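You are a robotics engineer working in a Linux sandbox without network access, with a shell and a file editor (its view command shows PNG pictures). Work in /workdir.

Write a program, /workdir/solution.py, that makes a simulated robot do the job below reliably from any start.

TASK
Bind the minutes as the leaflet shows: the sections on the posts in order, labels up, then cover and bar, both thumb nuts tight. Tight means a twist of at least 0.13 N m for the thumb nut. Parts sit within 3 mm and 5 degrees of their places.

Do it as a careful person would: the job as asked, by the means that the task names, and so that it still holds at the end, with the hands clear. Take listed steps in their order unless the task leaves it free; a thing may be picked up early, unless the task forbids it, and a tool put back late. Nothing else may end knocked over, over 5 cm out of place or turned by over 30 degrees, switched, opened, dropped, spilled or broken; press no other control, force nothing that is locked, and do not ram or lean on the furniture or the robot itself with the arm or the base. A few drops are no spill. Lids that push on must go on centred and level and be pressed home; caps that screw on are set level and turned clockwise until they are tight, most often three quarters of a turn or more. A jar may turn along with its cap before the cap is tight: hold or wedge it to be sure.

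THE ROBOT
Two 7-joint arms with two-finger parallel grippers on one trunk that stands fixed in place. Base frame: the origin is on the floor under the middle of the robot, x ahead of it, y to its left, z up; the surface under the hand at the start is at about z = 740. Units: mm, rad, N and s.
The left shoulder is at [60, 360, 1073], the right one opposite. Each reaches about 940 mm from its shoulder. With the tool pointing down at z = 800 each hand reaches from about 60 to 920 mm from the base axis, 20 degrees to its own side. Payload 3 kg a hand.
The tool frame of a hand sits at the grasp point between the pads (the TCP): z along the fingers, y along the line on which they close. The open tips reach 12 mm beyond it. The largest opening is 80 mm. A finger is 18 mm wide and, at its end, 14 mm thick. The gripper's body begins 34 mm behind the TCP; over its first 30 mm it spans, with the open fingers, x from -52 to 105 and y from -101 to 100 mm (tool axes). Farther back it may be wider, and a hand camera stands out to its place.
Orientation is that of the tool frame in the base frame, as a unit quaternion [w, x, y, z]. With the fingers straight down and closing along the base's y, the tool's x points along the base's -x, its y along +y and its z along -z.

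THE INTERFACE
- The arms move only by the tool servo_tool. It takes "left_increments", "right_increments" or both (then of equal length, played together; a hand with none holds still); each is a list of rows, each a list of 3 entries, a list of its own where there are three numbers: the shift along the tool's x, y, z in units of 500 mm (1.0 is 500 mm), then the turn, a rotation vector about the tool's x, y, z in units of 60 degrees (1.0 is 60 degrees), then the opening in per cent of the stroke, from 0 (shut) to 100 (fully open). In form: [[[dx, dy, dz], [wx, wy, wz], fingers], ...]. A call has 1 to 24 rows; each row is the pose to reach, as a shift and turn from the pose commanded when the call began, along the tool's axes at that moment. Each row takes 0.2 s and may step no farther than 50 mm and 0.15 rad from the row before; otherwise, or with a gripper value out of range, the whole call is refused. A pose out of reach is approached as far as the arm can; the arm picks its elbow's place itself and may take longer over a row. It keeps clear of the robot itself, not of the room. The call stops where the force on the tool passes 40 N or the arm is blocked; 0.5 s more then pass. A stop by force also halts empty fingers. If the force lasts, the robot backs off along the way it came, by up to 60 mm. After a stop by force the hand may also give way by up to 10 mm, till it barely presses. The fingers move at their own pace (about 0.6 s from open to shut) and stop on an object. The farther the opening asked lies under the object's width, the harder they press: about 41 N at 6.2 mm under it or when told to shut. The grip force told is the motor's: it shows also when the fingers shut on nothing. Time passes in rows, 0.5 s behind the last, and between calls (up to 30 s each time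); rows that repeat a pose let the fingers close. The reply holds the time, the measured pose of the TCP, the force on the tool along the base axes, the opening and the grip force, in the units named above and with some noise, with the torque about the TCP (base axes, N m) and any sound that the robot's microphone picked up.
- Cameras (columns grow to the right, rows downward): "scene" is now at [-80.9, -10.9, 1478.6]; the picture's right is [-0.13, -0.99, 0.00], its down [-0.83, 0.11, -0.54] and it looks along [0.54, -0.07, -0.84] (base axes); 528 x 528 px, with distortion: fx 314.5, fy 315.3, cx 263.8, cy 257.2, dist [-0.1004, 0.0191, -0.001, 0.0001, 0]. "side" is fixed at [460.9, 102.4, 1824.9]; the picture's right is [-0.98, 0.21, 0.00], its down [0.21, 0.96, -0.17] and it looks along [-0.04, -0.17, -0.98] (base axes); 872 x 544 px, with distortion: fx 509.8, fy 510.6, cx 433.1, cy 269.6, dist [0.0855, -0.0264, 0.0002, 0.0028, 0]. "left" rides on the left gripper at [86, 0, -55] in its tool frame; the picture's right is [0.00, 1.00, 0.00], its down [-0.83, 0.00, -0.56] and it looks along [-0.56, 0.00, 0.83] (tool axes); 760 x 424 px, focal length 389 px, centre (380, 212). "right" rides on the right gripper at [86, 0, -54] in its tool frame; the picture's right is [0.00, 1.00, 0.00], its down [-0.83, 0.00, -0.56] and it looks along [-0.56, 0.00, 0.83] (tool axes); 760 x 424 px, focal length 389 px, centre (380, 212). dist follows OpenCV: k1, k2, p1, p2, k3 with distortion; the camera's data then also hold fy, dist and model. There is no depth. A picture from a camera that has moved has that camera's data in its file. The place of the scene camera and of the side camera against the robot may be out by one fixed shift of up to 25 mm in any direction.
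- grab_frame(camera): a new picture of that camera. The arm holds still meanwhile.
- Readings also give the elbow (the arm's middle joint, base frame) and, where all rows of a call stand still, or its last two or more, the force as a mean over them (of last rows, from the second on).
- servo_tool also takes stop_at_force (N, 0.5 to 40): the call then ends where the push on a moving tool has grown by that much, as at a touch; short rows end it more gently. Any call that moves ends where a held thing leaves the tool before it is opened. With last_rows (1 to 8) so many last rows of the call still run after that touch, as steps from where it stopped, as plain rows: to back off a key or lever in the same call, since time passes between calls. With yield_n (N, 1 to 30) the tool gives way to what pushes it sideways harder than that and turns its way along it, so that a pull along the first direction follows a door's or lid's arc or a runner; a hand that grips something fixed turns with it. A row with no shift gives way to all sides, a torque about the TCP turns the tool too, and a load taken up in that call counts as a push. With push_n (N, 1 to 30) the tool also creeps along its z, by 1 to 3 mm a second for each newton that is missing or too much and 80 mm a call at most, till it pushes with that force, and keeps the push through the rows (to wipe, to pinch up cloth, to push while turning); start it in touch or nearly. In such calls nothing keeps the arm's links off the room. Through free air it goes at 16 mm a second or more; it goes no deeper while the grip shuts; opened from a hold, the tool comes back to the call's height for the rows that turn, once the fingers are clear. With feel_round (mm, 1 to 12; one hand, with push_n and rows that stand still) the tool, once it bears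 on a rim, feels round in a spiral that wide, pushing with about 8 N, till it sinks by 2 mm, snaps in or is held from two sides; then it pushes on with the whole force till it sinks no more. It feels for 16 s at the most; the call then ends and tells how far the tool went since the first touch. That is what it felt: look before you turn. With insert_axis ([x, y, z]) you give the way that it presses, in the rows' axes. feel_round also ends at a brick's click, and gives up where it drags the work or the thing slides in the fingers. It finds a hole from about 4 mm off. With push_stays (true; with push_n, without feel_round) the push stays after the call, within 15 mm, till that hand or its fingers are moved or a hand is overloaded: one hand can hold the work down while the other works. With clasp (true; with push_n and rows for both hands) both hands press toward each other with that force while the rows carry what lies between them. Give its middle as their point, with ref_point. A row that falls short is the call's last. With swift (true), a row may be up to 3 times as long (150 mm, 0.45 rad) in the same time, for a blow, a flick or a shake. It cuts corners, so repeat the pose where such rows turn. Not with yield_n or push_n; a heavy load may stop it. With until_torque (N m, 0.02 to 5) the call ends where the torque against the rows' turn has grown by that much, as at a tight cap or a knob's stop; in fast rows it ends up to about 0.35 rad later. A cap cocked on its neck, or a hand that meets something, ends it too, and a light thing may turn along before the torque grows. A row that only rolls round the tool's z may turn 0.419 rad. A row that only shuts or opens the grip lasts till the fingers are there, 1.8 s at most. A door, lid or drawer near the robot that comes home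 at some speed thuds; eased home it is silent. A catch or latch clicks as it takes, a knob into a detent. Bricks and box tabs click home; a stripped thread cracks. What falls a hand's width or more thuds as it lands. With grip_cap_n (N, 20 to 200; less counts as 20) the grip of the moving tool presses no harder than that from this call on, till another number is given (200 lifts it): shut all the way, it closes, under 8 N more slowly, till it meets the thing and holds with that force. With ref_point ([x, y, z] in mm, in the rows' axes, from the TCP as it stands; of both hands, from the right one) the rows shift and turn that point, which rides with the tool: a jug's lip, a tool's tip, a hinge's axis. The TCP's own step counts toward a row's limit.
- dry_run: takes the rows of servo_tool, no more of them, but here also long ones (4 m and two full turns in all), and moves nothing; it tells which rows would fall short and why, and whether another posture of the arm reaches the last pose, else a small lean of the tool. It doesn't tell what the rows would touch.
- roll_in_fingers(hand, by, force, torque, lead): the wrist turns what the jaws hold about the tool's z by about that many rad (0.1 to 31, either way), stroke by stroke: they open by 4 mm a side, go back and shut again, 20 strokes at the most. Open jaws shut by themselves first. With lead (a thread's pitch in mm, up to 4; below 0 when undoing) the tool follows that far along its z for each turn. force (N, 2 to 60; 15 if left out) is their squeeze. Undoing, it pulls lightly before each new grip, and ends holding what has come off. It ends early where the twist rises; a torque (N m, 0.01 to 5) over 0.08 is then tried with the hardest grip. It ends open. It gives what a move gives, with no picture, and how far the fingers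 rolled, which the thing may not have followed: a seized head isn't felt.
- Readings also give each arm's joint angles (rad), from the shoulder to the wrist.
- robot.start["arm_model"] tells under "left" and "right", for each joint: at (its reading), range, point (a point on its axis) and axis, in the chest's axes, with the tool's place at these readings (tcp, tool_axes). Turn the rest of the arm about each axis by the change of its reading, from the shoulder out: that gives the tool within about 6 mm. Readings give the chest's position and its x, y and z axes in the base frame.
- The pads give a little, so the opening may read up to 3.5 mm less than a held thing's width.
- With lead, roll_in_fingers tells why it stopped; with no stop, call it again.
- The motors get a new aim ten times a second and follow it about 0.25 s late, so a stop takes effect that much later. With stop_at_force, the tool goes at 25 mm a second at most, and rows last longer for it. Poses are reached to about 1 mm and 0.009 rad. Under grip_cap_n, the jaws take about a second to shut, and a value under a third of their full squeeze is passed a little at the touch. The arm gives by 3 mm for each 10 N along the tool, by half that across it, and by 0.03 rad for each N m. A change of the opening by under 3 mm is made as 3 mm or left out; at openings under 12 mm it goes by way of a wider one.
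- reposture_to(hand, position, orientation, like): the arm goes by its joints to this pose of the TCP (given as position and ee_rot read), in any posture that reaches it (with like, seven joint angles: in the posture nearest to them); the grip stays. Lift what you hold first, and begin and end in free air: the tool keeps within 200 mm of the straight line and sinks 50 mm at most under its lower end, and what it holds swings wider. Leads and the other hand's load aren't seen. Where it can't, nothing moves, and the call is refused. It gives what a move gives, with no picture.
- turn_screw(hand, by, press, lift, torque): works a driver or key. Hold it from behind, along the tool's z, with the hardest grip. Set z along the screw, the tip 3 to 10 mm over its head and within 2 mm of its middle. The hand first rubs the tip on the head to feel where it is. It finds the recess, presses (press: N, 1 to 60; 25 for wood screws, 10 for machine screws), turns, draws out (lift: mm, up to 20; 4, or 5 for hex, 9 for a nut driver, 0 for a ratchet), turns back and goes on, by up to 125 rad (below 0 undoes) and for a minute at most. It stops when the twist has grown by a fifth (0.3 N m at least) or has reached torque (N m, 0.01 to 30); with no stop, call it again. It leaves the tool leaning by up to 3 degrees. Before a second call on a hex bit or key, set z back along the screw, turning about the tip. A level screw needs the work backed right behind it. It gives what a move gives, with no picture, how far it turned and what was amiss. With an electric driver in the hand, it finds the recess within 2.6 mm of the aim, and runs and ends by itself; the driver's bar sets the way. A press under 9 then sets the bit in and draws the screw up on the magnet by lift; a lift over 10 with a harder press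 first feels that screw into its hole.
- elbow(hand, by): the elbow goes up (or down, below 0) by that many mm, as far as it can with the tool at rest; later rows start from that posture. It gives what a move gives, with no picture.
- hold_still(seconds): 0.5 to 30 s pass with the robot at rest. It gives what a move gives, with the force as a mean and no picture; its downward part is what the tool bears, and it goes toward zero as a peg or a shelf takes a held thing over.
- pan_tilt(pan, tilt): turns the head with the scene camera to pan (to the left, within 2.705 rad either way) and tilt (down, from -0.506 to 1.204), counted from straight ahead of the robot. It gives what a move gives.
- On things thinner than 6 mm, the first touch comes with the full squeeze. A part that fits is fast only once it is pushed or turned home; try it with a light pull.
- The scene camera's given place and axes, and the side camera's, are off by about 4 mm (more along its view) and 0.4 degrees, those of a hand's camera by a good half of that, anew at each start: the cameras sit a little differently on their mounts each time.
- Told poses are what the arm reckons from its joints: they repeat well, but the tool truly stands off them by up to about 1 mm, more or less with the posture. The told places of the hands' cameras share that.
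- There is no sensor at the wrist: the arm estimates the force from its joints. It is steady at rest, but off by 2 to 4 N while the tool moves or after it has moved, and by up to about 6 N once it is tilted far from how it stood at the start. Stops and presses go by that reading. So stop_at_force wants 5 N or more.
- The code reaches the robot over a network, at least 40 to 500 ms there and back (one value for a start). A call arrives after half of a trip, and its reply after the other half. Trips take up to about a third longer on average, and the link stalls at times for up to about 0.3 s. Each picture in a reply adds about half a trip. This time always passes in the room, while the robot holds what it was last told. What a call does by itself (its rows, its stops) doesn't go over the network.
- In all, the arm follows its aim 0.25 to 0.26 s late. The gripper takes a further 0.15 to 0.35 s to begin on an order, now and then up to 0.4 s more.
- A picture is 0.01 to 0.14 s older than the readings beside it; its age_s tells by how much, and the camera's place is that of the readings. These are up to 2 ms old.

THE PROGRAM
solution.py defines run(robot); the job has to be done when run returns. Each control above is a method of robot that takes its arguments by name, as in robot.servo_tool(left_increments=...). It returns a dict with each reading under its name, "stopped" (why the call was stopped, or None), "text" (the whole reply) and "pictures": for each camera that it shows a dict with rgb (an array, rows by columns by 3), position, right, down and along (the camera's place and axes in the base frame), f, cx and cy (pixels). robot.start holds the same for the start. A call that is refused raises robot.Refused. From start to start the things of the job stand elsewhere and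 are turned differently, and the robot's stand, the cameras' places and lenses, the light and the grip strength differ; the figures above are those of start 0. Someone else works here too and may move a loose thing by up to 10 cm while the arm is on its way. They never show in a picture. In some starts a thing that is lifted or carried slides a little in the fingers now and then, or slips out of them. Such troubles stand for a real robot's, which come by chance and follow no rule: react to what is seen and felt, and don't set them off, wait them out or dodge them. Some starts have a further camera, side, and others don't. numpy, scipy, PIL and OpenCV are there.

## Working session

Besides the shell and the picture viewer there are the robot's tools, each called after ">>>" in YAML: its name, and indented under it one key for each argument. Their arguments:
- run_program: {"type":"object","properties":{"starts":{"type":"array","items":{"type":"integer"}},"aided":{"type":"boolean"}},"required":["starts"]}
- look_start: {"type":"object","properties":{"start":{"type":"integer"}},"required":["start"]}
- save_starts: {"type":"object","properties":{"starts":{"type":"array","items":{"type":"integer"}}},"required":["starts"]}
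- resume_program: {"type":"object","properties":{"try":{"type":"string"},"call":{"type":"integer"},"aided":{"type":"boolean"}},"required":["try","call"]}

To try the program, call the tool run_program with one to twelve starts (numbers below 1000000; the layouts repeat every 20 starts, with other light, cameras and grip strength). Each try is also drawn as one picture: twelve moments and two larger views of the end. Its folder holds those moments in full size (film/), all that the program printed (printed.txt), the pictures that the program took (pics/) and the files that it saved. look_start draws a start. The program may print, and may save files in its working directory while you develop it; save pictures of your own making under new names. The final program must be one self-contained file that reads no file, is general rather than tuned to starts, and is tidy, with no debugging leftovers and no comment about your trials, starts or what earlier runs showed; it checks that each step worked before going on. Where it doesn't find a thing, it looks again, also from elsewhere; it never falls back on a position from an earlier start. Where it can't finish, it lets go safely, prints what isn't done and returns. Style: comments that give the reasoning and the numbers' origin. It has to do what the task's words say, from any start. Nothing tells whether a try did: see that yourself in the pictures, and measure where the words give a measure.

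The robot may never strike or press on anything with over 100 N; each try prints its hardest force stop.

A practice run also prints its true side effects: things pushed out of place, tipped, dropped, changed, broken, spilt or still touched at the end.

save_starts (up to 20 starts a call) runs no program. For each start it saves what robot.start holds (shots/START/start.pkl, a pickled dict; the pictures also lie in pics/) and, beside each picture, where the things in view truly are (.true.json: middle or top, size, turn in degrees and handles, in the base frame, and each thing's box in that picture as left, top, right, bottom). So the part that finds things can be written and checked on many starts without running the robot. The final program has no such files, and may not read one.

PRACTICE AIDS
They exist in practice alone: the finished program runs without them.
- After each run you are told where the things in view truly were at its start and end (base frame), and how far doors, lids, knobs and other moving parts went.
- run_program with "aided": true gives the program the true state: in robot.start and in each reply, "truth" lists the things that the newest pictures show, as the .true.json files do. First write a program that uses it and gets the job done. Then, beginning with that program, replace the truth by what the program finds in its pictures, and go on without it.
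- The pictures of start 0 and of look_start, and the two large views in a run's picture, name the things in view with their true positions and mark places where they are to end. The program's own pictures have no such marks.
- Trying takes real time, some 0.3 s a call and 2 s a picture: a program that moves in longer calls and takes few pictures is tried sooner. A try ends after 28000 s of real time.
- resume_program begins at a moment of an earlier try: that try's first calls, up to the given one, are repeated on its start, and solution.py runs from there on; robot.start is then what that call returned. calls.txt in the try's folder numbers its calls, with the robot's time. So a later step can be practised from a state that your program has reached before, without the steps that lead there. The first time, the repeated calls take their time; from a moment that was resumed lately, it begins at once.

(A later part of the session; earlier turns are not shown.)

```bash
cd /workdir; cat src/d_job.py
```

```text
# ---------------------------------------------------------------- the job

CARRY = 326.0           # over the board: a hanging sheet's foot is then 15 mm over the other tabs
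CARRY_LOW = 200.0       # the same where only the rack's 40 mm plates are in its way
LOW = 90.0              # over the board: fingertips and a held nut clear the posts and their nuts
ROOM = 300.0            # from the posts to the rack, for the tilted hand and its wrist
NEAR = 235.0            # the same, so that a fallen sheet reaches from the rack on to the stack
HOOK_TILT = 35.0        # steeper, a hole's rim slides off the post's flat top
SHEET_GRIP = 9.0        # from a sheet's edge in to the TCP: the whole pad is on it
NUT_GRIP = 2.5          # from a nut's top up to the TCP; the fingertips stay 4 mm over the board
TIGHT = 0.13            # N m, as the task asks
FINGER, FINGER_TIP = (18.0, 14.0), 12.0     # a fingertip's width and thickness; its end beyond the TCP
YAWS = range(-165, 16, 15)                  # what the left wrist allows, with a margin
ACROSS = rot(Z, -90) @ DOWN                 # fingers down, closing along x, camera on the left
# The hand as boxes in the tool frame: fingertips (open by 40 mm), fingers, body, camera and wrist.
HAND = np.array([[[-9, -34, -34], [9, 34, 12]], [[-11, -47, -99], [11, 47, -10]],
                 [[-22, -101, -99], [22, 101, -34]], [[-52, -16, -99], [105, 16, -44]],
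                 [[-52, -101, -300], [105, 101, -80]]])


def room(points, p, R):
    """How far the hand at this pose stays from all the points; below 0 if it would meet one."""
    q = (points - p) @ R
    return min(np.maximum(low - q, q - high).max(1).min() for low, high in HAND)


def size_of(colour):
    return PLATE if colour == "navy" else SECTION


def thickness_of(colour):
    return PLATE_T if colour == "navy" else SECTION_T


class Bench:
    """What is known of the things on the board, and how it is found out."""

    def __init__(self, robot):
        self.robot = robot
        self.left, self.right = Arm(robot, "left"), Arm(robot, "right")
        self.floor = BOARD_Z        # height of the board's top
        self.tops = ["navy"]        # colour of the uppermost sheet on the posts; two while in doubt
        self.stack = PLATE_T        # height of the sheets on the posts, with the back
        self.posts = None           # frame between the two tips; its y points to the spine
        self.home = None            # where that frame was at first
        self.rack = None            # frame on the board, in the slot nearest to the binder
        self.slots = {}             # colour: (frame on the top edge, x of the tab), while in the rack
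        self.rests = None           # frame on the bar's top while it lay on its rests
        self.bar = None             # the same frame, as long as the bar is loose
        self.nuts = []              # tops of the loose nuts
        self.nut_on = [False, False]
        self.tumbled = False        # whether a nut has fallen, so that it may lie any way up
        self.nut_yaw = 0            # the hand's yaw for a nut, where the room leaves a choice

    def look_from(self, arm, eye, target, right, height, **options):
        """A picture tells its own place, so it does no harm if the arm falls a little short."""
        arm.travel(*camera_pose(np.array(eye, float), target, right), height, exact=False, **options)
        return arm.look()

    def park(self, arm):
        """Far enough out that the other hand is free over the whole board."""
        y = self.home.origin[1] if self.home else 0.0
        arm.travel(np.array([420.0, y + 400 if arm is self.left else y - 600, HIGH]), DOWN, HIGH, exact=False)

    def board(self, x, y, z=0.0):
        """A point over the board, counted from the posts' first place."""
        return self.home.at(x, y, z - POST_H)

    # ------------------------------------------------------------ the binder

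    def find_binder(self):
        """Finds the binder from high above, by the sheet on top. The first search begins in the
        middle of the table's part that both arms reach."""
        self.park(self.right)
        near = np.array([480.0, 80.0]) if self.posts is None else self.posts.at(0, -60)[:2]
        for x, y in near + [(0, 0), (0, -140), (120, -20), (-100, -20), (0, 140)]:
            view = self.look_from(self.left, [x - 100, y, self.floor + 480], [x, y, self.floor], Y, HIGH)
            for colour in self.tops:
                spine = find_spine(view, colour, self.floor + self.stack)
                if spine is not None:
                    self.posts = Frame(spine.at(0, -POST_TO_SPINE, POST_H - self.stack), spine.yaw)
                    return
        raise Trouble("the binder is not in sight")

    def is_over_binder(self, point):
        x, y, _ = self.posts.local(point)
        return abs(x) < PLATE[0] / 2 and -HOLE_TO_EDGE < y < POST_TO_SPINE

    def watch_pose(self):
        """From here the left camera looks along the holes of a tilted sheet, clear of the right hand."""
        return camera_pose(self.posts.at(0, 118, 130), self.posts.at(0, -12, 0), self.posts.R @ X)

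    def feel_tips(self, P):
        """Steep views leave the height in doubt by 2 mm, so two fingertips rest on the posts' tips."""
        hand = self.left
        hand.asked = POST_GAP - FINGER[1]
        hand.travel(P.at(0, 0, FINGER_TIP + 8), P.R @ ACROSS, P.origin[2] + 45)
        hand.lift(-12, step=3.0, settle=2)
        height, touched = hand.p_now[2] - FINGER_TIP, hand.p_now[2] - hand.p[2] > 0.8
        hand.asked = 80.0
        hand.lift(40)
        return height if touched else None

    def calibrate(self):
        """The left camera sits some mm off its told place, and the posts want half a mm. Seen from
        four sides, the two tips tell both where they are and where the camera is."""
        P, views = self.posts, []
        for p, R in ((P.at(15, 0, 45), P.R @ DOWN), (P.at(0, -15, 45), P.R @ ACROSS),
                     (P.at(-15, 0, 45), P.R @ rot(Z, -150) @ DOWN), self.watch_pose()):
            self.left.travel(p, R, P.origin[2] + (45 if views else 150), exact=False, settle=3)
            views.append(self.left.look())

        def tips_at(q):
            for view in views:
                view.set_mount(q[:6])
            return Frame(q[6:9], q[9]).points(PAIR)

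        def miss(q, height, doubt):
            tips = tips_at(q)
            seen = np.ravel([view.project(tips) - at for view, at in zip(views, pixels)])
            # In units of what is to be expected: 0.5 px, and 2.5 mm and 0.004 rad for the mount.
            return np.r_[seen / 0.5, q[:3] / 2.5, q[3:6] / 0.004, (q[8] - height) / doubt]

        def solve(q, height, doubt):
            return least_squares(miss, q, x_scale="jac", loss="soft_l1", f_scale=2.0, args=(height, doubt))
        # The second round seeks the tips only where the first puts them; that mends a false find.
        q = np.r_[self.left.mount, P.origin, P.yaw]
        for reach in (8.0, 3.0):
            tips = tips_at(q)
            pixels = [[find_tip(view, top, reach)[0] for top in tips] for view in views]
            fit = solve(q, P.origin[2], 2.0)
            q = fit.x
            print("calibration", q.round(3), np.abs(fit.fun).max().round(1))  # DBG
        height = self.feel_tips(Frame(q[6:9], q[9])) if np.abs(fit.fun).max() < 5 else None
        if height is None:
            return False
        q = solve(q, height, 0.15).x
        print("calibration", q.round(3))  # DBG
        self.left.mount, self.posts, self.floor = q[:6], Frame(q[6:9], q[9]), height - POST_H
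        return True

    def see_posts(self, view, reach):
        """Follows the posts as the loose binder shifts. The tips' gap has to give their known height;
        less strictly once all sheets are on, as the bar's glare blurs a tip and a close look follows."""
        P, slack = self.posts, 1.2 if self.slots else 3.0
        found = [find_tip(view, top, reach, P.R @ X) for top in P.points(PAIR)]
        pixels = np.array([pixel for pixel, _ in found])
        seen, turn = fit_pair(view, pixels, P.origin, P.R)
        print("posts", (seen - P.origin).round(1), round(turn, 2), [round(s, 2) for _, s in found])  # DBG
        if min(score for _, score in found) < 0.45 or abs(seen[2] - P.origin[2]) > slack or abs(turn) > reach:
            return False
        self.posts = Frame(view.on_plane(pixels, P.origin).mean(0), P.yaw + turn)
        return True

    def measure_posts(self, reach=5.0):
        """Measures the posts, and returns that picture. If they are not found, it looks from
        elsewhere and more widely, and seeks the whole binder anew."""
        for attempt, (x, y) in enumerate(((0, 118), (0, 70), (0, 118), (60, 90), (-60, 118), (-90, 50))):
            if attempt in (2, 4):
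                with suppress(Trouble):                 # a fallen sheet may hide its outline
                    self.find_binder()
            P = self.posts
            view = self.look_from(self.left, P.at(x, y, 130), P.at(0, -12), P.R @ [y, -x, 0], P.origin[2] + 45,
                                  settle=3)
            if self.see_posts(view, 12.0 if attempt else reach):
                return view
        raise Trouble("the posts are not in sight")

    # ------------------------------------------------------------ leaflet and rack

    def leaflet_foot(self):
        """The leaflet stands behind the board, whose far edge is 125 mm from the binder's middle."""
        return Frame(self.board(140, 0), self.home.yaw)

    def read_order(self):
        for x, y, z in ((-85, -50, 410), (-120, 20, 440), (-120, -120, 440), (-160, -50, 480)):
            view = self.look_from(self.left, self.board(x, y, z), self.board(295, y, 150), self.home.R @ Y,
                                  self.floor + 300)
            order = read_leaflet(view, self.leaflet_foot())
            if order:
                return order
        raise Trouble("the leaflet could not be read")

    def read_rack(self):
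        """Which colour stands in which slot. The cover is in the slot that shows no white pages.
        The rack is part of the board; its middle is about 320 mm to the right of the posts."""
        guess = Frame(self.board(-15, -320, SECTION_HEIGHT), self.home.yaw)
        for x, y in ((-110, 200), (-60, 160), (-140, 240), (-25, 200), (-110, 100)):
            view = self.look_from(self.right, guess.at(x, y, 255), guess.at(5, y - 190), guess.R @ Y, HIGH)
            edges = find_edges(view, guess)
            if len(edges) < SECTIONS:
                continue
            first = edges[0]
            local = first.local([edge.origin for edge in edges])
            index = np.round(-local[:, 1] / SLOT_PITCH).astype(int)
            if np.abs(local[:, 1] + index * SLOT_PITCH).max() > 8 or index[-1] > SECTIONS:
                continue
            middle = np.median(local[:, 0])
            edges = [Frame(first.at(middle, y), first.yaw) for y in local[:, 1]]
            colours, tabs = zip(*(face_and_tab(view, edge) for edge in edges))
            gaps = hue_gaps(*np.transpose(colours))[:, :SECTIONS]
            which, names = linear_sum_assignment(np.nan_to_num(gaps, nan=180.0) ** 2)
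            print("rack", edges[0].origin, first.yaw, gaps[which, names].round(), np.array(tabs))  # DBG
            if gaps[which, names].max() < 40:
                self.slots = {list(HUES)[n]: (edges[k], tabs[k]) for k, n in zip(which, names)}
                free = min(set(range(SECTIONS + 1)) - set(index))
                self.slots["navy"] = Frame(first.at(middle, -free * SLOT_PITCH, 2), first.yaw), None
                self.rack = Frame(first.at(middle, 0, -SECTION_HEIGHT), first.yaw)
                return
        raise Trouble("the sections in the rack could not be told apart")

    # ------------------------------------------------------------ bar and nuts

    def survey_left(self):
        """Views of the board's left part, where the bar and the nuts lie; each from a new place."""
        self.left.asked = 80.0
        for x, y, z in ((-15, 150, 430), (40, 220, 380), (40, 60, 380), (-60, 220, 400), (-60, -40, 430)):
            yield self.look_from(self.left, self.board(x - 70, y, z), self.board(x, y), self.home.R @ Y,
                                 self.floor + 200)

    def look_close(self, point, R):
        """A picture from 50 mm short of a grip. Parts and posts are all measured from this offset,
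        so what is left of the camera's error is the same for both and drops out."""
        self.left.travel(point + R @ [-20, 0, -50], R, self.floor + LOW, settle=3)
        return self.left.look()

    def find_bar(self):
        """The bar is the strip with two dark holes; the board's edge can look like it, but has none.
        Once it has been moved, the holes' gap tells whether it lies on its rests, the cover or the board."""
        levels = self.floor + np.array([BAR_TOP, self.stack + BAR_T, BAR_T])
        for view in self.survey_left():
            for z in levels[:2]:
                for strip in find_bars(view, z):
                    pixels, scores = zip(*(find_hole(view, hole, 4.0) for hole in strip.points(PAIR)))
                    print("strip", strip.origin, strip.yaw, np.round(scores, 2))  # DBG
                    if min(scores) > 0.55:
                        middle, _ = fit_pair(view, np.array(pixels), strip.origin, strip.R)
                        level = min(levels, key=lambda level: abs(level - middle[2])) if self.rests else z
                        print("level", middle[2] - self.floor)  # DBG
                        self.bar = Frame(view.on_plane(view.project(middle), level * Z), strip.yaw)
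                        return
        raise Trouble("the bar is not in sight")

    def find_nuts(self):
        """Seeks the loose nuts. One that has fallen may lie on the binder, or on its side: from the
        second picture on, any brass spot counts that is not on the tabs, the rack or the leaflet."""
        self.nuts, z = [], self.floor + NUT_H
        for again, view in enumerate(self.survey_left()):
            spots = [spot for spot in brass_spots(view, z)
                     if again and self.leaflet_foot().local(spot)[0] < 0 and self.posts.local(spot)[1] > -125]
            for top in find_nuts(view, z) + spots:
                raised = view.on_plane(view.project(top), top + self.stack * Z)
                top = raised if self.is_over_binder(raised) else top
                known = self.nuts + [tip for tip, on in zip(self.posts.points(PAIR), self.nut_on) if on]
                if all(np.linalg.norm((top - other)[:2]) > 1.5 * NUT_R for other in known):
                    self.nuts.append(top)
            if len(self.nuts) >= self.nut_on.count(False):
                return
        if not self.nuts:
            raise Trouble("no loose thumb nut is in sight")

    def see_nut(self, view, guess):
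        """The top of the nut near `guess`, or None. Its size in the picture tells whether it lies
        lower, beside the board."""
        near = [top for top in find_nuts(view, guess[2]) if np.linalg.norm(top - guess) < 20]
        top, score = fit_nut(view, near[0] if near else guess, 6.0)
        lower, lower_score = fit_nut(view, view.on_plane(view.project(top), guess - BOARD_T * Z), 2.0)
        if lower_score > score + 0.03:
            top, score = lower, lower_score
        print("nut", top - guess, round(score, 2))  # DBG
        return top if score > 0.3 else None

    def obstacles(self, ground, nuts, bar=None):
        """Points on top of what stands higher than `ground`: the binder, its posts, the nuts, the
        bar's two rests, the bar and the leaning leaflet."""
        def grid(xs, ys, z):
            return list(product(*(np.arange(low, high + 1, 4.0) for low, high in (xs, ys)), [z]))
        points = [self.posts.points(grid((-108, 108), (-138, 14), self.stack - POST_H))]
        points += [circle(tip + 4 * Z, NUT_R) if on else circle(tip, POST_R)
                   for tip, on in zip(self.posts.points(PAIR), self.nut_on)]
        points += [circle(top, NUT_R) for top in nuts]
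        points += [self.rests.points(grid((x - 6, x + 6), (-30, 30), -BAR_T)) for x in (-65, 65)]
        if bar is not None:
            points.append(bar.points(grid((-90, 90), (-10, 10), 0)))
        page = [[0.7 * (z + BOARD_T), y, z] for y in range(-400, 401, 20) for z in range(0, 260, 10)]
        points = np.vstack(points + [self.leaflet_foot().points(page)])
        return points[points[:, 2] > ground + 2]

    def roomiest(self, point, hold, ground, others, turns):
        """Each of `turns` is a yaw, a lean (camera up) and a cost in mm of room. Returns the lean and the
        pose, within the left arm's reach, that leave the most room when `point` is at `hold` in the hand."""
        points, ranked = self.obstacles(ground, others, self.bar), []
        for yaw, lean, cost in turns:
            R = self.home.R @ rot(Z, yaw) @ DOWN @ rot(Y, lean)
            ranked.append((min(room(points, point - R @ hold, R), 12.0) - cost, lean, point - R @ hold, R))
        for _, lean, p, R in sorted(ranked, key=lambda entry: -entry[0]):
            if self.left.reaches(p, R):
                return lean, p, R
        raise Trouble("a thumb nut is out of reach")
```

```bash
cd /workdir; cat src/g_nuts.py src/z_run.py; cat tmp/tipfit.py
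```

```text
class Job(Threading):
    """The bar and the nuts, and the whole job in its order."""

    def set_down(self, spot):
        """Puts what the left hand holds down, with the TCP at `spot`."""
        hand = self.left
        hand.travel(spot + 12 * Z, hand.R, self.floor + LOW)
        hand.lift(-11.5, step=4.0, settle=1, stop_at_force=10)
        hand.release(hand.opening + 16)
        hand.lift(40)

    def sink_on_posts(self, touch):
        """Lowers the held part by 4.6 mm from `touch`, where it meets the tips' level. If it bears
        on a tip instead, it pushes, and then feels round for the hole. Returns whether it is on."""
        hand = self.left
        hand.go(touch + 3 * Z, step=8.0, settle=2, stop_at_force=12)
        hand.go(touch - 4.6 * Z, step=1.0, settle=1, stop_at_force=12)
        print("sunk", hand.p_now - touch, hand.force)  # DBG
        if hand.p_now[2] < touch[2] - 2:
            return True
        for options in ({}, {"feel_round": 4}):
            hand.play([(hand.p, hand.R)] * 5, push_n=8, **options)
            print("felt", hand.p_now - touch, hand.force)  # DBG
            if hand.p_now[2] < touch[2] - 3:
                return True
        return False

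    # ------------------------------------------------------------ bar

    def see_pair(self, view, guess, find, reach):
        """The frame between two holes or tips that lie level at the height of `guess`, or None."""
        found = [find(view, point, reach) for point in guess.points(PAIR)]
        a, b = view.on_plane(np.array([pixel for pixel, _ in found]), guess.origin)
        print("pair", guess.local((a + b) / 2).round(1), round(np.linalg.norm(b - a), 1), [round(s, 2) for _, s in found])  # DBG
        if min(score for _, score in found) < 0.4 or abs(np.linalg.norm(b - a) - POST_GAP) > 1.5:
            return None
        return between(a, b)

    def see_bar(self):
        """The middle of the bar's top and its axes, or None. Unless it lies level at the expected
        height, a second picture from beside it tells each hole's height."""
        guess = self.bar
        views = [self.look_close(guess.origin, guess.R @ DOWN)]
        level = self.see_pair(views[0], guess, find_hole, 5.0)
        if level is not None:
            return level.origin, level.R
        views.append(self.look_close(guess.at(0, 50, 20), guess.R @ DOWN))
        a, b = (triangulate(views, [find_hole(view, hole, 10.0)[0] for view in views])
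                for hole in guess.points(PAIR))
        print("sloped", self.posts.local([a, b]).round(1), np.linalg.norm(b - a).round(1))  # DBG
        if abs(np.linalg.norm(b - a) - POST_GAP) > 2:
            return None
        along, across = unit(b - a), unit(np.cross(Z, b - a))
        return (a + b) / 2, np.column_stack([along, across, np.cross(along, across)])

    def draw_out(self, middle, axes, y):
        """Where a finger has no room beside the bar, two fingertips press on it and draw it to `y`
        from the posts. The arm gives by 2 mm, which makes 7 N."""
        P, hand = self.posts, self.left
        press = middle + 3 * np.sign(y) * axes[:, 1] + (FINGER_TIP - 2) * Z
        hand.asked = 80.0
        hand.travel(press + 10 * Z, axes @ ACROSS, self.floor + LOW)
        hand.go(press, step=3.0, settle=1, stop_at_force=25)
        hand.go(np.r_[P.at(0, y)[:2], hand.p[2]], P.R @ ACROSS, step=5.0, turn=0.05, stop_at_force=25)
        hand.lift(70)

    def pick_bar(self, middle, axes):
        """Takes the bar between its holes. Returns the TCP's place in the bar's frame, or None."""
        hand, R = self.left, axes @ DOWN
        ground = self.floor + self.stack * (middle[2] > self.floor + self.stack)
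        points = self.obstacles(ground, self.nuts)
        grips = [middle + axes @ [x, 0, 4.5] for x in (0, -12, 12, -24, 24)]
        grips = [np.r_[p[:2], max(p[2], ground + FINGER_TIP + 1.2)] for p in grips]
        p = max(grips, key=lambda p: min(room(points, p, R), 4.0))
        print("bar grip", (p - middle) @ axes, room(points, p, R))  # DBG
        if room(points, p, R) < 0:
            self.draw_out(middle, axes, 80.0 if ground == self.floor else -50.0)
            return None
        hand.travel(p + 15 * Z, R, hand.p[2] - 25)
        hand.go(p, step=8.0, settle=3, stop_at_force=10)
        if not hand.grip(BAR[1]):
            hand.release(BAR[1] + 14)
            return None
        grip = (hand.p_now - middle) @ axes * [1, 0, 1]         # the closing fingers centre the bar
        hand.lift_to(self.floor + LOW, step=15.0)
        return grip

    def lay_bar(self):
        hand = self.left
        for attempt in range(10):
            if attempt:
                self.find_bar()
                self.measure_posts()
            close = self.look_close(self.posts.origin, self.posts.R @ DOWN)
            self.posts = P = self.see_pair(close, self.posts, find_tip, 3.0) or self.posts
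            with suppress(Dropped):                     # a bar that slips out may fall on to the posts
                hand.asked = BAR[1] + 14
                seen = self.see_bar()
                grip = seen and self.pick_bar(*seen)
                if grip is None:
                    continue
                touch = P.at(*grip) + BAR_T * Z
                hand.travel(touch + 20 * Z, P.R @ DOWN, self.floor + LOW)
                if not self.sink_on_posts(touch):
                    self.set_down(self.rests.at(*grip))
                    continue
                hand.release(BAR[1] + 16)
                hand.lift(50)
            hand.asked = 80.0
            if self.bar_is_on():
                self.bar = None
                return
        raise Trouble("the bar did not go on the posts")

    def bar_is_on(self):
        view = self.measure_posts()
        top = Frame(self.posts.at(0, 0, self.stack + BAR_T - POST_H), self.posts.yaw)
        return any(shows_strip(view, mask, top) for mask in metal_masks(view))

    # ------------------------------------------------------------ nuts

    def free_spot(self, others):
        """A place on the board beyond the bar's rests, away from the other nut."""
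        spots = [self.rests.at(x, y, -BAR_TOP) for y in (100, 150) for x in (0, -65, 65)]
        return next(spot for spot in spots if all(np.linalg.norm(spot - top) > 60 for top in others))

    def right_nut(self, aslant, guess, others):
        """Turns a nut that lies on its top or its side by 73 degrees, collar downward; it falls on by
        itself to its side or its foot. The leans are the most that keep the camera and the body off the
        board. Where the leaning hand has no room, it carries the nut out. Returns whether it had to."""
        hand, hold, leans = self.left, np.array([3.0, 0.0, 10.0]), {-25: 48, 48: -25, 0: 0}
        above = self.look_from(hand, guess + 180 * Z, guess, self.home.R @ X, self.floor + LOW, settle=3)
        grounds = self.floor + np.array([self.stack] if self.is_over_binder(guess) else [0, -BOARD_T])
        overlap, ground, middle, collar = fit_tumbled_nut([above, aslant], guess, grounds)
        if overlap < 0.7 or collar[2] < -0.5:
            return False
        if collar[2] > 0.5:
            turns = [(yaw, lean, 9 * (lean == 0)) for yaw in YAWS for lean in (-25, 0)]
        else:
            toward = between(middle, middle + collar).yaw - self.home.yaw
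            turns = [(toward + half_turns * 180, lean, 9 * (lean == 0))
                     for half_turns in range(-2, 2) for lean in (48 if half_turns % 2 else -25, 0)]
        turns = [turn for turn in turns if YAWS[0] - 10 <= turn[0] <= YAWS[-1] + 10]
        lean, p, R = self.roomiest(middle, hold, ground, others, turns)
        print("righting", lean, round(yaw_of(-R)), self.posts.local(middle))  # DBG
        hand.travel(p + 25 * Z, R, self.floor + LOW + 40)
        hand.go(p, step=5.0, settle=2, stop_at_force=10)
        if hand.grip(2 * NUT_R):
            hand.follow([(hand.p + 80 * Z, R), (hand.p + 80 * Z, self.home.R @ ACROSS)], step=15.0)
            spot = self.free_spot(others) + (NUT_R + 1.5) * Z
            _, p, R = self.roomiest(spot, hold, self.floor, others,
                                    [(yaw, leans[lean], 0.02 * abs(yaw + 135)) for yaw in YAWS])
            hand.travel(p + 25 * Z, R, hand.p[2])
            hand.go(p, step=5.0, settle=2, stop_at_force=10)
        hand.release(2 * NUT_R + 16)
        hand.follow([(hand.p + 80 * Z, R), (hand.p + 80 * Z, self.home.R @ ACROSS)])
        return True

    def pick_nut(self, guess):
        """Takes a loose nut. Returns the way from its top to the TCP, or None."""
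        hand, others = self.left, [other for other in self.nuts if other is not guess]
        turns = [(yaw, lean, 0.25 * abs(lean) + 0.01 * abs(yaw - self.nut_yaw))
                 for yaw, lean in product(YAWS, (0, -8, 8, -15, 15, 24))]
        _, _, R = self.roomiest(guess + NUT_GRIP * Z, np.zeros(3), guess[2] - NUT_H, others, turns)
        hand.asked = 2 * NUT_R + 16
        view = self.look_close(guess, R)
        top = self.see_nut(view, guess)
        turned = (top is None or self.tumbled) and self.right_nut(view, guess, others)
        if turned or top is None:
            self.nut_yaw = (self.nut_yaw - 60) % -180           # the next look is from another side
            return None
        hand.travel(top + 20 * Z, R, hand.p[2])
        hand.go(top + NUT_GRIP * Z, step=8.0, settle=3, stop_at_force=10)
        if not hand.grip(2 * NUT_R):
            hand.release(2 * NUT_R + 16)
            return None
        grip = hand.p_now - top
        grip -= R[:, 1] * (grip @ R[:, 1])              # the closing fingers centre the nut
        print("nut grip", hand.opening, grip, hand.reply["left_grasp_force"])  # DBG
        self.nuts = others
        hand.lift_to(self.floor + LOW, step=15.0)
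        return grip

    def put_nut_aside(self, grip):
        top = self.free_spot(self.nuts) + NUT_H * Z
        self.set_down(top + grip)
        self.nuts.append(top)

    def clear_nuts(self):
        """Moves nuts out of the back's way and from beside the bar's middle."""
        for _ in range(8):
            in_way = [top for top, (x, y, _) in zip(self.nuts, self.rests.local(self.nuts))
                      if (abs(x) < 135 and y < 0) or np.hypot(x, y) < 55]
            if not in_way:
                return
            try:
                grip = self.pick_nut(in_way[0])
                if grip is not None:
                    self.put_nut_aside(grip)
                    continue
            except Dropped:
                print("DROPPED")  # DBG
                self.tumbled = True
            self.find_nuts()
        raise Trouble("a thumb nut could not be moved out of the way")

    def set_nut(self, end):
        """Sets a nut on one post, where it sinks by 4.5 mm to the thread's start. Returns that tip."""
        hand = self.left
        for attempt in range(10):
            if attempt and any(self.nut_on):            # that nut hides its tip
                self.see_set_nut(1 - end)
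            elif attempt:
                self.measure_posts()
            if attempt or not self.nuts:
                self.find_nuts()
            try:
                grip = self.pick_nut(self.nuts[0])
                if grip is None:
                    continue
                tip = self.posts.points(PAIR)[end]
                view = self.look_close(tip, hand.R)
                pixel, score = find_tip(view, tip, 4.0)
                print("tip", view.on_plane(pixel, tip) - tip, round(score, 2))  # DBG
                tip = view.on_plane(pixel, tip)
                if score > 0.4 and not hand.go(tip + grip + (NUT_H + 12) * Z):
                    if self.sink_on_posts(tip + grip + NUT_H * Z):
                        shift = np.r_[(hand.p_now - grip - tip)[:2], 0.0]       # feeling drags the binder
                        hand.release(2 * NUT_R + 14)
                        self.nut_on[end] = True
                        return tip + shift * (np.linalg.norm(shift) > 1.5)
                self.put_nut_aside(grip)
            except Dropped:
                print("DROPPED")  # DBG
                self.tumbled = True
        raise Trouble("a thumb nut did not go on its post")

    def stroke(self, axis):
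        """One clockwise stroke of 240 degrees about `axis`. So long a stroke keeps the loose binder
        from creeping away. Returns whether the nut was between the fingers."""
        hand = self.left

        def roll(*yaws):
            return hand.follow([(axis, self.home.R @ rot(Z, yaw) @ DOWN) for yaw in yaws], turn=0.4)
        if roll(-70, 50):
            return False
        # At 32 N the pads slip on the knurl at about 0.27 N m: well tight, and safe for the thread.
        hand.fingers(0.0, grip_cap_n=32)
        if abs(hand.opening - 2 * NUT_R) > 4 or hand.go(axis) or roll(-70, -190):
            return False
        gripped = abs(hand.opening - 2 * NUT_R) < 4
        hand.fingers(2 * NUT_R + 14)
        return gripped

    def is_tight(self):
        """Single readings of the twist are too rough, so the robot's own test tries the nut."""
        hand = self.left
        hand.go(hand.p, self.home.R @ ACROSS, turn=0.4)
        hand.read(self.robot.roll_in_fingers(hand="left", by=1.0, force=20, torque=TIGHT + 0.04, lead=0.8))
        hand.sync()
        print("tight", hand.reply["stopped"], [l for l in hand.reply["text"].split("\n") if "rolled" in l])  # DBG
        return "rose to the torque" in (hand.reply["stopped"] or "")

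    def screw_down(self, end, tip):
        """The thread takes six and a half turns, or ten strokes; from then on the nut is tried.
        Returns False if the nut has come off."""
        hand, strokes = self.left, 0
        above = (self.stack + BAR_T + NUT_H + 4.5 - POST_H) * Z     # the pads hold the nut all the way down
        hand.go(tip + above, self.home.R @ ACROSS, step=5.0)
        for _ in range(20):
            if self.stroke(tip + above):
                strokes += 1
                if strokes >= 10 and self.is_tight():
                    self.leave_nut()
                    return True
            else:
                hand.release(2 * NUT_R + 24)
                self.leave_nut()
                tip = self.see_set_nut(end)
                if tip is None:
                    return False
                hand.asked = 2 * NUT_R + 14
                hand.travel(tip + above, self.home.R @ ACROSS, self.floor + LOW, step=15.0)
        raise Trouble("a thumb nut did not get tight")

    def leave_nut(self):
        hand = self.left
        hand.follow([(hand.p + 50 * Z, hand.R), (hand.p + 50 * Z, self.home.R @ ACROSS)], grip_cap_n=200)

    def see_set_nut(self, end):
        """Finds the binder anew, then the nut on one of its posts. Returns that post's tip, or None."""
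        self.find_binder()
        tip = self.posts.points(PAIR)[end]
        top = tip + 6 * Z                               # halfway between a loose nut's top and a tight one's
        for eye in ([0, 0, 150], [-30, 0, 180]):
            view = self.look_from(self.left, top + eye, top, self.posts.R @ Y, self.floor + 200, settle=3)
            seen, score = fit_nut(view, top, 12.0)
            print("set nut", seen - top, round(score, 2))  # DBG
            if score > 0.25:
                self.posts = Frame(self.posts.origin + seen - top, self.posts.yaw)
                return tip + seen - top
        return None

    def fasten(self, end):
        for _ in range(3):
            if self.screw_down(end, self.set_nut(end)):
                return
            self.nut_on[end], self.nuts, self.tumbled = False, [], True
        raise Trouble("a thumb nut does not stay on its post")

    # ------------------------------------------------------------ all of it

    def prepare(self):
        self.left.fingers(80.0)
        for _ in range(3):
            self.find_binder()
            if self.calibrate():
                break
        else:
            raise Trouble("the posts could not be measured")
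        self.home = self.posts
        order = self.read_order()
        print(order)  # DBG
        self.find_bar()
        self.rests = self.bar
        self.find_nuts()
        self.clear_nuts()
        self.read_rack()
        self.park(self.right)
        self.measure_posts()
        return order

    def steps(self):
        """Does the job, and yields the name of each step when it is done."""
        for colour in self.prepare():
            print("---", colour)  # DBG
            self.bind(colour)
        yield "the sections"
        self.bind("navy")
        self.park(self.right)
        self.push_home()
        yield "the cover"
        self.lay_bar()
        yield "the bar"
        for end, name in enumerate(("the first thumb nut", "the second thumb nut")):
            self.fasten(end)
            yield name

    def clear_hands(self):
        """Sets down what is still held where the hand is, opens, and moves both hands away."""
        for hand in (self.left, self.right):
            if hand.holding:
                with suppress(Dropped):
                    hand.lift_to(self.floor + FINGER_TIP, step=10.0, stop_at_force=6)
            hand.release(hand.opening + 16)
            self.park(hand)


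def run(robot):
    job = Job(robot)
    undone = ["the sections", "the cover", "the bar", "the first thumb nut", "the second thumb nut"]
    try:
        for step in job.steps():
            undone.remove(step)
        print("The minutes are bound and both thumb nuts are tight.")
    except Exception as why:        # whatever stops the job, the hands have to let go and clear
        print(f"Stopped: {why}. Not done: {', '.join(undone)}.")
    try:
        job.clear_hands()
    except (Trouble, robot.Refused) as why:
        print(f"The hands may not be clear: {why}.")
import sys; sys.path.insert(0,'tools')
from al import *
S=pickle.load(open('tmp/tipset.pkl','rb'))
def cover_fit(view,top,reach_mm):
    body=np.vstack([circle(top,POST_TOP_R),circle(top-POST_CHAMFER*Z,POST_R),circle(top-10*Z,HOLE_R+0.3)])
    aim=view.project(top); reach=view.pixels_for(reach_mm,top)
    c=np.round(aim).astype(int); H=70
    crop=cv2.getRectSubPix(view.smooth,(2*H+1,2*H+1),tuple(map(float,aim)))
    bg=cv2.medianBlur(np.clip(crop,0,255).astype(np.uint8),51).astype(np.float32)
    D=np.linalg.norm(crop-bg,axis=-1); D=D**2/(D**2+14**2)
    m=np.zeros((2*H+1,2*H+1),np.uint8); cv2.fillConvexPoly(m,cv2.convexHull(np.round(8*(view.project(body)-aim+H)).astype(np.int32)),1,shift=3)
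    k=m[H-45:H+46,H-45:H+46].astype(np.float32)
    r=cv2.matchTemplate(D.astype(np.float32),k,cv2.TM_CCORR)/k.sum()
    r=r[25-reach:26+reach,25-reach:26+reach]; i,j=np.unravel_index(np.argmax(r),r.shape)
    return aim+[j-reach,i-reach],r.max(),D
def whole(view,top,reach_mm):
    body=np.vstack([circle(top,POST_TOP_R),circle(top-POST_CHAMFER*Z,POST_R),circle(top-10*Z,HOLE_R)])
    px,n=outline(view,body); s,sc=fit_outline(view.smooth,px,n,view.pixels_for(reach_mm,top))
    return view.project(top)+s,sc
rows=[];tiles=[]
for f,mount,g,name in S:
    v=lp(f,mount); a,sa=find_tip(v,g,4.0); b,sb,D=cover_fit(v,g,4.0); c,sc=whole(v,g,4.0)
    t=[v.on_plane(p,g) for p in (a,b,c)]
    rows.append([np.linalg.norm(t[0]-t[1]),np.linalg.norm(t[0]-t[2]),np.linalg.norm(t[1]-t[2]),sa,sb,sc,*(b-a),*(c-a)])
    if max(rows[-1][:3])>1.0:
        im=overlay(v,a,[],half=(22,26),k=5)
        for p,col in zip((a,b,c),((0,255,255),(255,0,0),(0,255,0))):
            q=(p-np.round(a)+[22,26]+.5)*5; cv2.circle(im,tuple(np.round(q).astype(int).tolist()),3,col,-1)
        cv2.putText(im,name,(2,14),0,.5,(255,0,0),1); tiles.append(im)
r=np.array(rows); print(np.median(r,0),'\n',r.min(0),'\n',r.max(0),len(tiles))
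while len(tiles)%7: tiles.append(0*tiles[0])
Image.fromarray(np.vstack([np.hstack(tiles[i:i+7]) for i in range(0,len(tiles),7)]).astype(np.uint8)).save('tmp/m.png')
```

```bash
cd /workdir; cat src/f_sheets.py; cat tools/dev.py tools/x6.py
```

```text
class Threading(Taking):
    """Threading the sheets on the posts."""

    def carry(self, colour, grip):
        """Lifts the held sheet over what stands in its way, no higher, and brings it to the binder."""
        P, hand, extra = self.posts, self.right, SHEET_GRIP - grip[1]       # held by its tab, it hangs lower
        far = max(self.standing(colour), default=-np.inf) + 30 - self.rack.local(hand.p)[1]
        hand.lift_to(self.floor + (CARRY if far > 0 else CARRY_LOW) + extra, step=25.0)
        past = [(hand.p + self.rack.R @ [0, far, 0], hand.R)] if far > 0 else []
        hand.follow(past + [(P.at(grip[0], -150, CARRY_LOW - POST_H + extra), P.R @ DOWN)])

    def see_holes(self, view, mouth, axes, thickness, reach):
        """The middle between the held sheet's holes, on its underside, and the sheet's turn."""
        top = mouth + thickness * axes[:, 2]
        found = [find_hole(view, top + axes @ p, reach, axes=axes) for p in PAIR]
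        middle, turn = fit_pair(view, np.array([pixel for pixel, _ in found]), top, axes)
        score = min(score for _, score in found)
        print("holes", self.posts.local(middle - thickness * axes[:, 2]).round(1), (middle - top).round(1), round(turn, 2), round(score, 2), self.right.force)  # DBG
        if score < 0.4 or np.linalg.norm(middle - top) > 2 * reach:
            return None, 0.0
        return middle - thickness * axes[:, 2], turn

    def hook(self, grip, thickness):
        """Sets the holes of the held sheet on the tips, guided by the left camera."""
        P, hand = self.posts, self.right
        axes = P.R @ rot(X, -HOOK_TILT)             # of the sheet: along the spine, to it, its normal
        R = P.R @ rot(X, 90 - HOOK_TILT) @ DOWN
        lever = axes @ [grip[0], grip[1] - HOLE_TO_EDGE, thickness / 2]     # from the holes to the hand
        hand.tilt_to(P.at(0, -45, 65) + lever, R)
        # At the first stop the tips still show beside the sheet, in case the binder has moved.
        stops = [(-8, 20), (1, 4)]
        for k in range(5):
            aim = P.at(0, *stops[0])
            hand.go(aim + lever, R, step=15.0, settle=3)
            view = self.left.look()
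            mouth, turn = self.see_holes(view, aim, axes, thickness, 5.0 if k else 14.0)
            if mouth is None:
                return False
            level = rot(axes[:, 2], -turn if abs(turn) > 0.3 else 0.0)
            lever, R = level @ (hand.p - mouth), level @ R
            if len(stops) == 1 and abs(P.local(mouth)[0]) < 1.0 and abs(turn) < 0.6:
                break
            if len(stops) == 2 and self.see_posts(view, 2.0):
                P, stops = self.posts, stops[1:]
            elif len(stops) == 2 and k:
                return False
        # Down till the rim rests on the tips, then toward the hand till it drops over them.
        hand.follow([(P.at(0, 1, -4.4) + lever, R), (P.at(0, -3.1, -5.4) + lever, R)], step=1.5, settle=1)
        mouth, _ = self.see_holes(self.left.look(), P.at(0, -1.8, -2.9), axes, thickness, 3.0)
        # Seated, the tips stand about 3 mm into the holes; with no tip under it the sheet is at 6.
        return mouth is not None and 0.5 < (P.origin - mouth) @ axes[:, 2] < 5.3

    def lower(self, back):
        """Opens the fingers and lets the sheet's far edge down on the lower one. The sheet turns on
        the tips till it is flat enough to slide down the posts; then the finger is drawn away.
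        `back` is for an edge that ends up farther from the posts than a threaded sheet's."""
        P, hand = self.posts, self.right
        hand.open_slowly()
        x = P.local(hand.p)[0]

        def pose(y, z):
            # The edge rests 15 mm from the fingertip. The hand steepens as it sinks, to stay off the board.
            R = P.R @ rot(X, 90 - np.interp(z, (-27, 11, 40), (55, 46, 38))) @ DOWN
            return P.at(x, y - back, z) + R @ [0, 41, 3], R
        last = self.stack - POST_H + 23             # the finger's corner hangs 20 mm under that point
        way = [pose(-np.interp(z, (-27, 11, 21, 40), (139.5, 137.5, 136.5, 131)), z)
               for z in np.linspace(40, last, 8)]
        hand.follow(way + [pose(-160, last)], step=4.0, turn=0.03)
        away = P.at(x, -330, CARRY - POST_H), P.R @ DOWN
        if hand.follow([(hand.p + 70 * Z, hand.R), away]) and hand.unwind(*away):
            hand.go(*away)

    def is_threaded(self, colour):
        """Whether the sheet lies flat on the stack, if need be after a light press."""
        height = self.stack + thickness_of(colour)
        for attempt in range(2):
            if attempt:
                self.press_down(height)
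            try:
                view = self.measure_posts(7.0)
            except Trouble:                     # the sheet may lie over their tips
                return False
            if lies_flat(view, Frame(self.posts.at(0, 0, height - POST_H), self.posts.yaw), colour):
                return True
        return False

    def thread(self, colour, grip):
        """Takes the held sheet to the posts and threads it. Returns whether it lies on them."""
        hand = self.right
        for _ in range(3 if abs(grip[0]) < POST_GAP / 3 else 0):    # held further out, it would tip off a post
            self.carry(colour, grip)
            if self.hook(grip, thickness_of(colour)):
                self.lower(TAB_HEIGHT * (grip[1] < 0))
                self.tops = [self.tops[0], colour]
                return self.is_threaded(colour)
            print("HOOK FAILED")  # DBG
            hand.lift(45, step=12.0)
            self.carry(colour, grip)                                # back, out of the left hand's way
            self.measure_posts()
        # It hangs badly, or upside down: it is laid on the stack, to be taken anew.
        self.carry(colour, grip)
        P, R = self.posts, self.posts.R @ rot(X, 45) @ DOWN
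        foot = P.at(grip[0], -20, self.stack - POST_H + 10)
        p = foot - (size_of(colour)[1] - grip[1]) * R[:, 2]
        hand.tilt_to(p + self.posts.R @ [0, -25, 30], R)
        hand.go(p, step=12.0, stop_at_force=10)
        self.lower(28.0)
        return False

    def get_ready(self):
        self.shift_binder(ROOM)
        self.measure_posts()

    def mend(self, colour):
        """One step with a sheet that is not where it should be. Returns whether it is on the posts."""
        self.right.release(max(self.right.opening, 22.0))
        middle, axes, label_up = self.find_sheet(colour)
        print("label up", label_up)  # DBG
        self.left.travel(*self.watch_pose(), self.floor + 260, settle=3)
        self.see_posts(self.left.look(), 12.0)
        top = self.stack + thickness_of(colour) - POST_H
        threaded = self.posts.at(0, size_of(colour)[1] / 2 - HOLE_TO_EDGE, top)
        if label_up and np.linalg.norm(middle - threaded) < 4 and axes[2, 2] > 0.999:
            return True
        grip = self.take_fallen(colour, middle, axes, label_up)
        if grip is None:
            return False
        self.get_ready()
        return self.thread(colour, grip)

    def fetch(self, colour):
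        """Takes a sheet from its slot. Returns whether it is on the posts."""
        self.get_ready()
        grip = self.take_from_slot(colour)
        return grip is not None and self.thread(colour, grip)

    def bind(self, colour):
        """A fallen sheet may take three or four steps to get back in hand, and may slip again."""
        for attempt in [self.fetch] + 11 * [self.mend]:
            with suppress(Dropped):
                if attempt(colour):
                    self.tops, self.stack = [colour], self.stack + thickness_of(colour)
                    del self.slots[colour]
                    return
        raise Trouble(f"the {colour} sheet did not go on the posts")

    def push_home(self):
        """Two fingertips push the filled binder by its spine, back to where it lay."""
        P, hand, way = self.posts, self.left, self.home.R @ Y
        distance, touch = self.home.local(P.origin)[1], POST_TO_SPINE - 2 + FINGER[0] / 2
        if distance > 10:
            hand.travel(P.at(0, touch + 10, -16), P.R @ ACROSS, P.origin[2] + 45)
            hand.go(P.origin + (touch - distance) * way - 16 * Z, self.home.R @ ACROSS, step=8.0)
            self.posts = Frame([*(hand.p - touch * way)[:2], P.origin[2]], self.home.yaw)
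            hand.follow([(hand.p + 8 * way, hand.R), (hand.p + 8 * way + 80 * Z, hand.R)])
        self.measure_posts(8.0)


import pickle, traceback
def save(job, tag):
    d = {k: v for k, v in job.__dict__.items() if k not in ('robot', 'left', 'right') and not callable(v)}
    enc = lambda v: ('F', v.origin, v.yaw) if isinstance(v, Frame) else {k: enc(x) for k, x in v.items()} if isinstance(v, dict) else tuple(enc(x) for x in v) if isinstance(v, tuple) else v
    d = enc(d); d['arms'] = [(a.p, a.R, a.asked, a.mount) for a in (job.left, job.right)]
    pickle.dump(d, open(tag + '.pkl', 'wb'))
    print('saved', tag, 'clock', job.robot.hold_still(seconds=0.5)['clock'])
def restore(robot, path):
    job = Job(robot); d = pickle.load(open(path, 'rb'))
    dec = lambda v: (Frame(v[1], v[2]) if len(v) == 3 and isinstance(v[0], str) and v[0] == 'F' else tuple(dec(x) for x in v)) if isinstance(v, tuple) else {k: dec(x) for k, x in v.items()} if isinstance(v, dict) else v
    for a, s in zip((job.left, job.right), d.pop('arms')): a.p, a.R, a.asked, a.mount = s
    job.__dict__.update(dec(d))
    if hasattr(job, 'top'): job.tops = [job.top]
    return job
def T(arm, name):
    return [(t['centre'], t.get('yaw'), t.get('tilt'), t.get('foot_top_z')) for t in arm.reply.get('truth', []) if name in t['name']]
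np.set_printoptions(precision=2, suppress=True, linewidth=200)
class Logged:
    def __init__(s, robot): s._r = robot; s.log = []; s.start = robot.start; s.Refused = robot.Refused; s.n = 0
    def __getattr__(s, name):
        f = getattr(s._r, name)
        def g(**kw):
            r = f(**kw); s.n += 1
            fr = traceback.extract_stack()[:-1]
            where = [x.name for x in fr if x.name not in ('play', 'follow', 'go', 'travel', 'run', 'do', '<module>', 'lift', 'fingers', 'look')][-2:]
            s.log.append(dict(n=s.n, name=name, where=where, kw={k: v for k, v in kw.items() if 'incr' not in k}, reply={k: v for k, v in r.items() if k not in ('pictures',)}))
            if r.get('stopped') or 'sound' in r.get('text', '') or 'heard' in r.get('text', ''): print('!!', s.n, where[-1], str(r.get('stopped'))[:90], [l for l in r['text'].split('\n') if 'sound' in l or 'heard' in l])
            return r
        return g
    def dump(s): pickle.dump(s.log, open('log.pkl', 'wb'))
import builtins
_out = []
def print(*a, end='\n'): _out.append(' '.join(str(x) for x in a) + end)
def restore_any(robot):
    import glob
    best = None
    for f in glob.glob('/workdir/runs/*/end.pkl') + glob.glob('/workdir/runs/*/drop_*.pkl'):
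        a = pickle.load(open(f, 'rb'))['arms']
        e = np.linalg.norm(a[0][0] - robot.start['left_position']) + np.linalg.norm(a[1][0] - robot.start['right_position'])
        if best is None or e < best[0]: best = e, f
    print('state', best)
    return restore(robot, best[1])
def finish(robot, tail=900):
    robot.dump(); open('out.txt', 'w').write(''.join(_out)); builtins.print(''.join(_out)[-tail:])
def true_sheet(job, colour, reply=None):
    reply = reply or job.robot.log[-1]['reply']
    t = [x for x in reply.get('truth', []) if (colour if colour != 'navy' else 'cover') in x['name']]
    return t[0] if t else None
def run(robot):
    robot = Logged(robot); job = Job(robot); mend = job.mend; notes = []
    def mend2(colour):
        if not any(colour in n for n in notes[-1:]): save(job, f'drop_{robot.n + 1}')
        notes.append(f'{colour}@{robot.n}'); return mend(colour)
    job.mend = mend2
    try:
        for s in job.steps(): print('STEP', s, robot.n)
        end = 'DONE'
    except Exception as e:
        end = f'FAILED at call {robot.n} ' + traceback.format_exc()[-300:]
    print(end)
    try: save(job, 'end')
    except Exception as e: builtins.print(e)
    try: job.clear_hands()
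    except Exception as e: print('clear', repr(e))
    robot.dump(); text = ''.join(_out)
    open('out.txt', 'w').write(text); builtins.print(end, notes, 'slips', text.count('left the tool'), 'hookfails', text.count('HOOK FAILED'))
```

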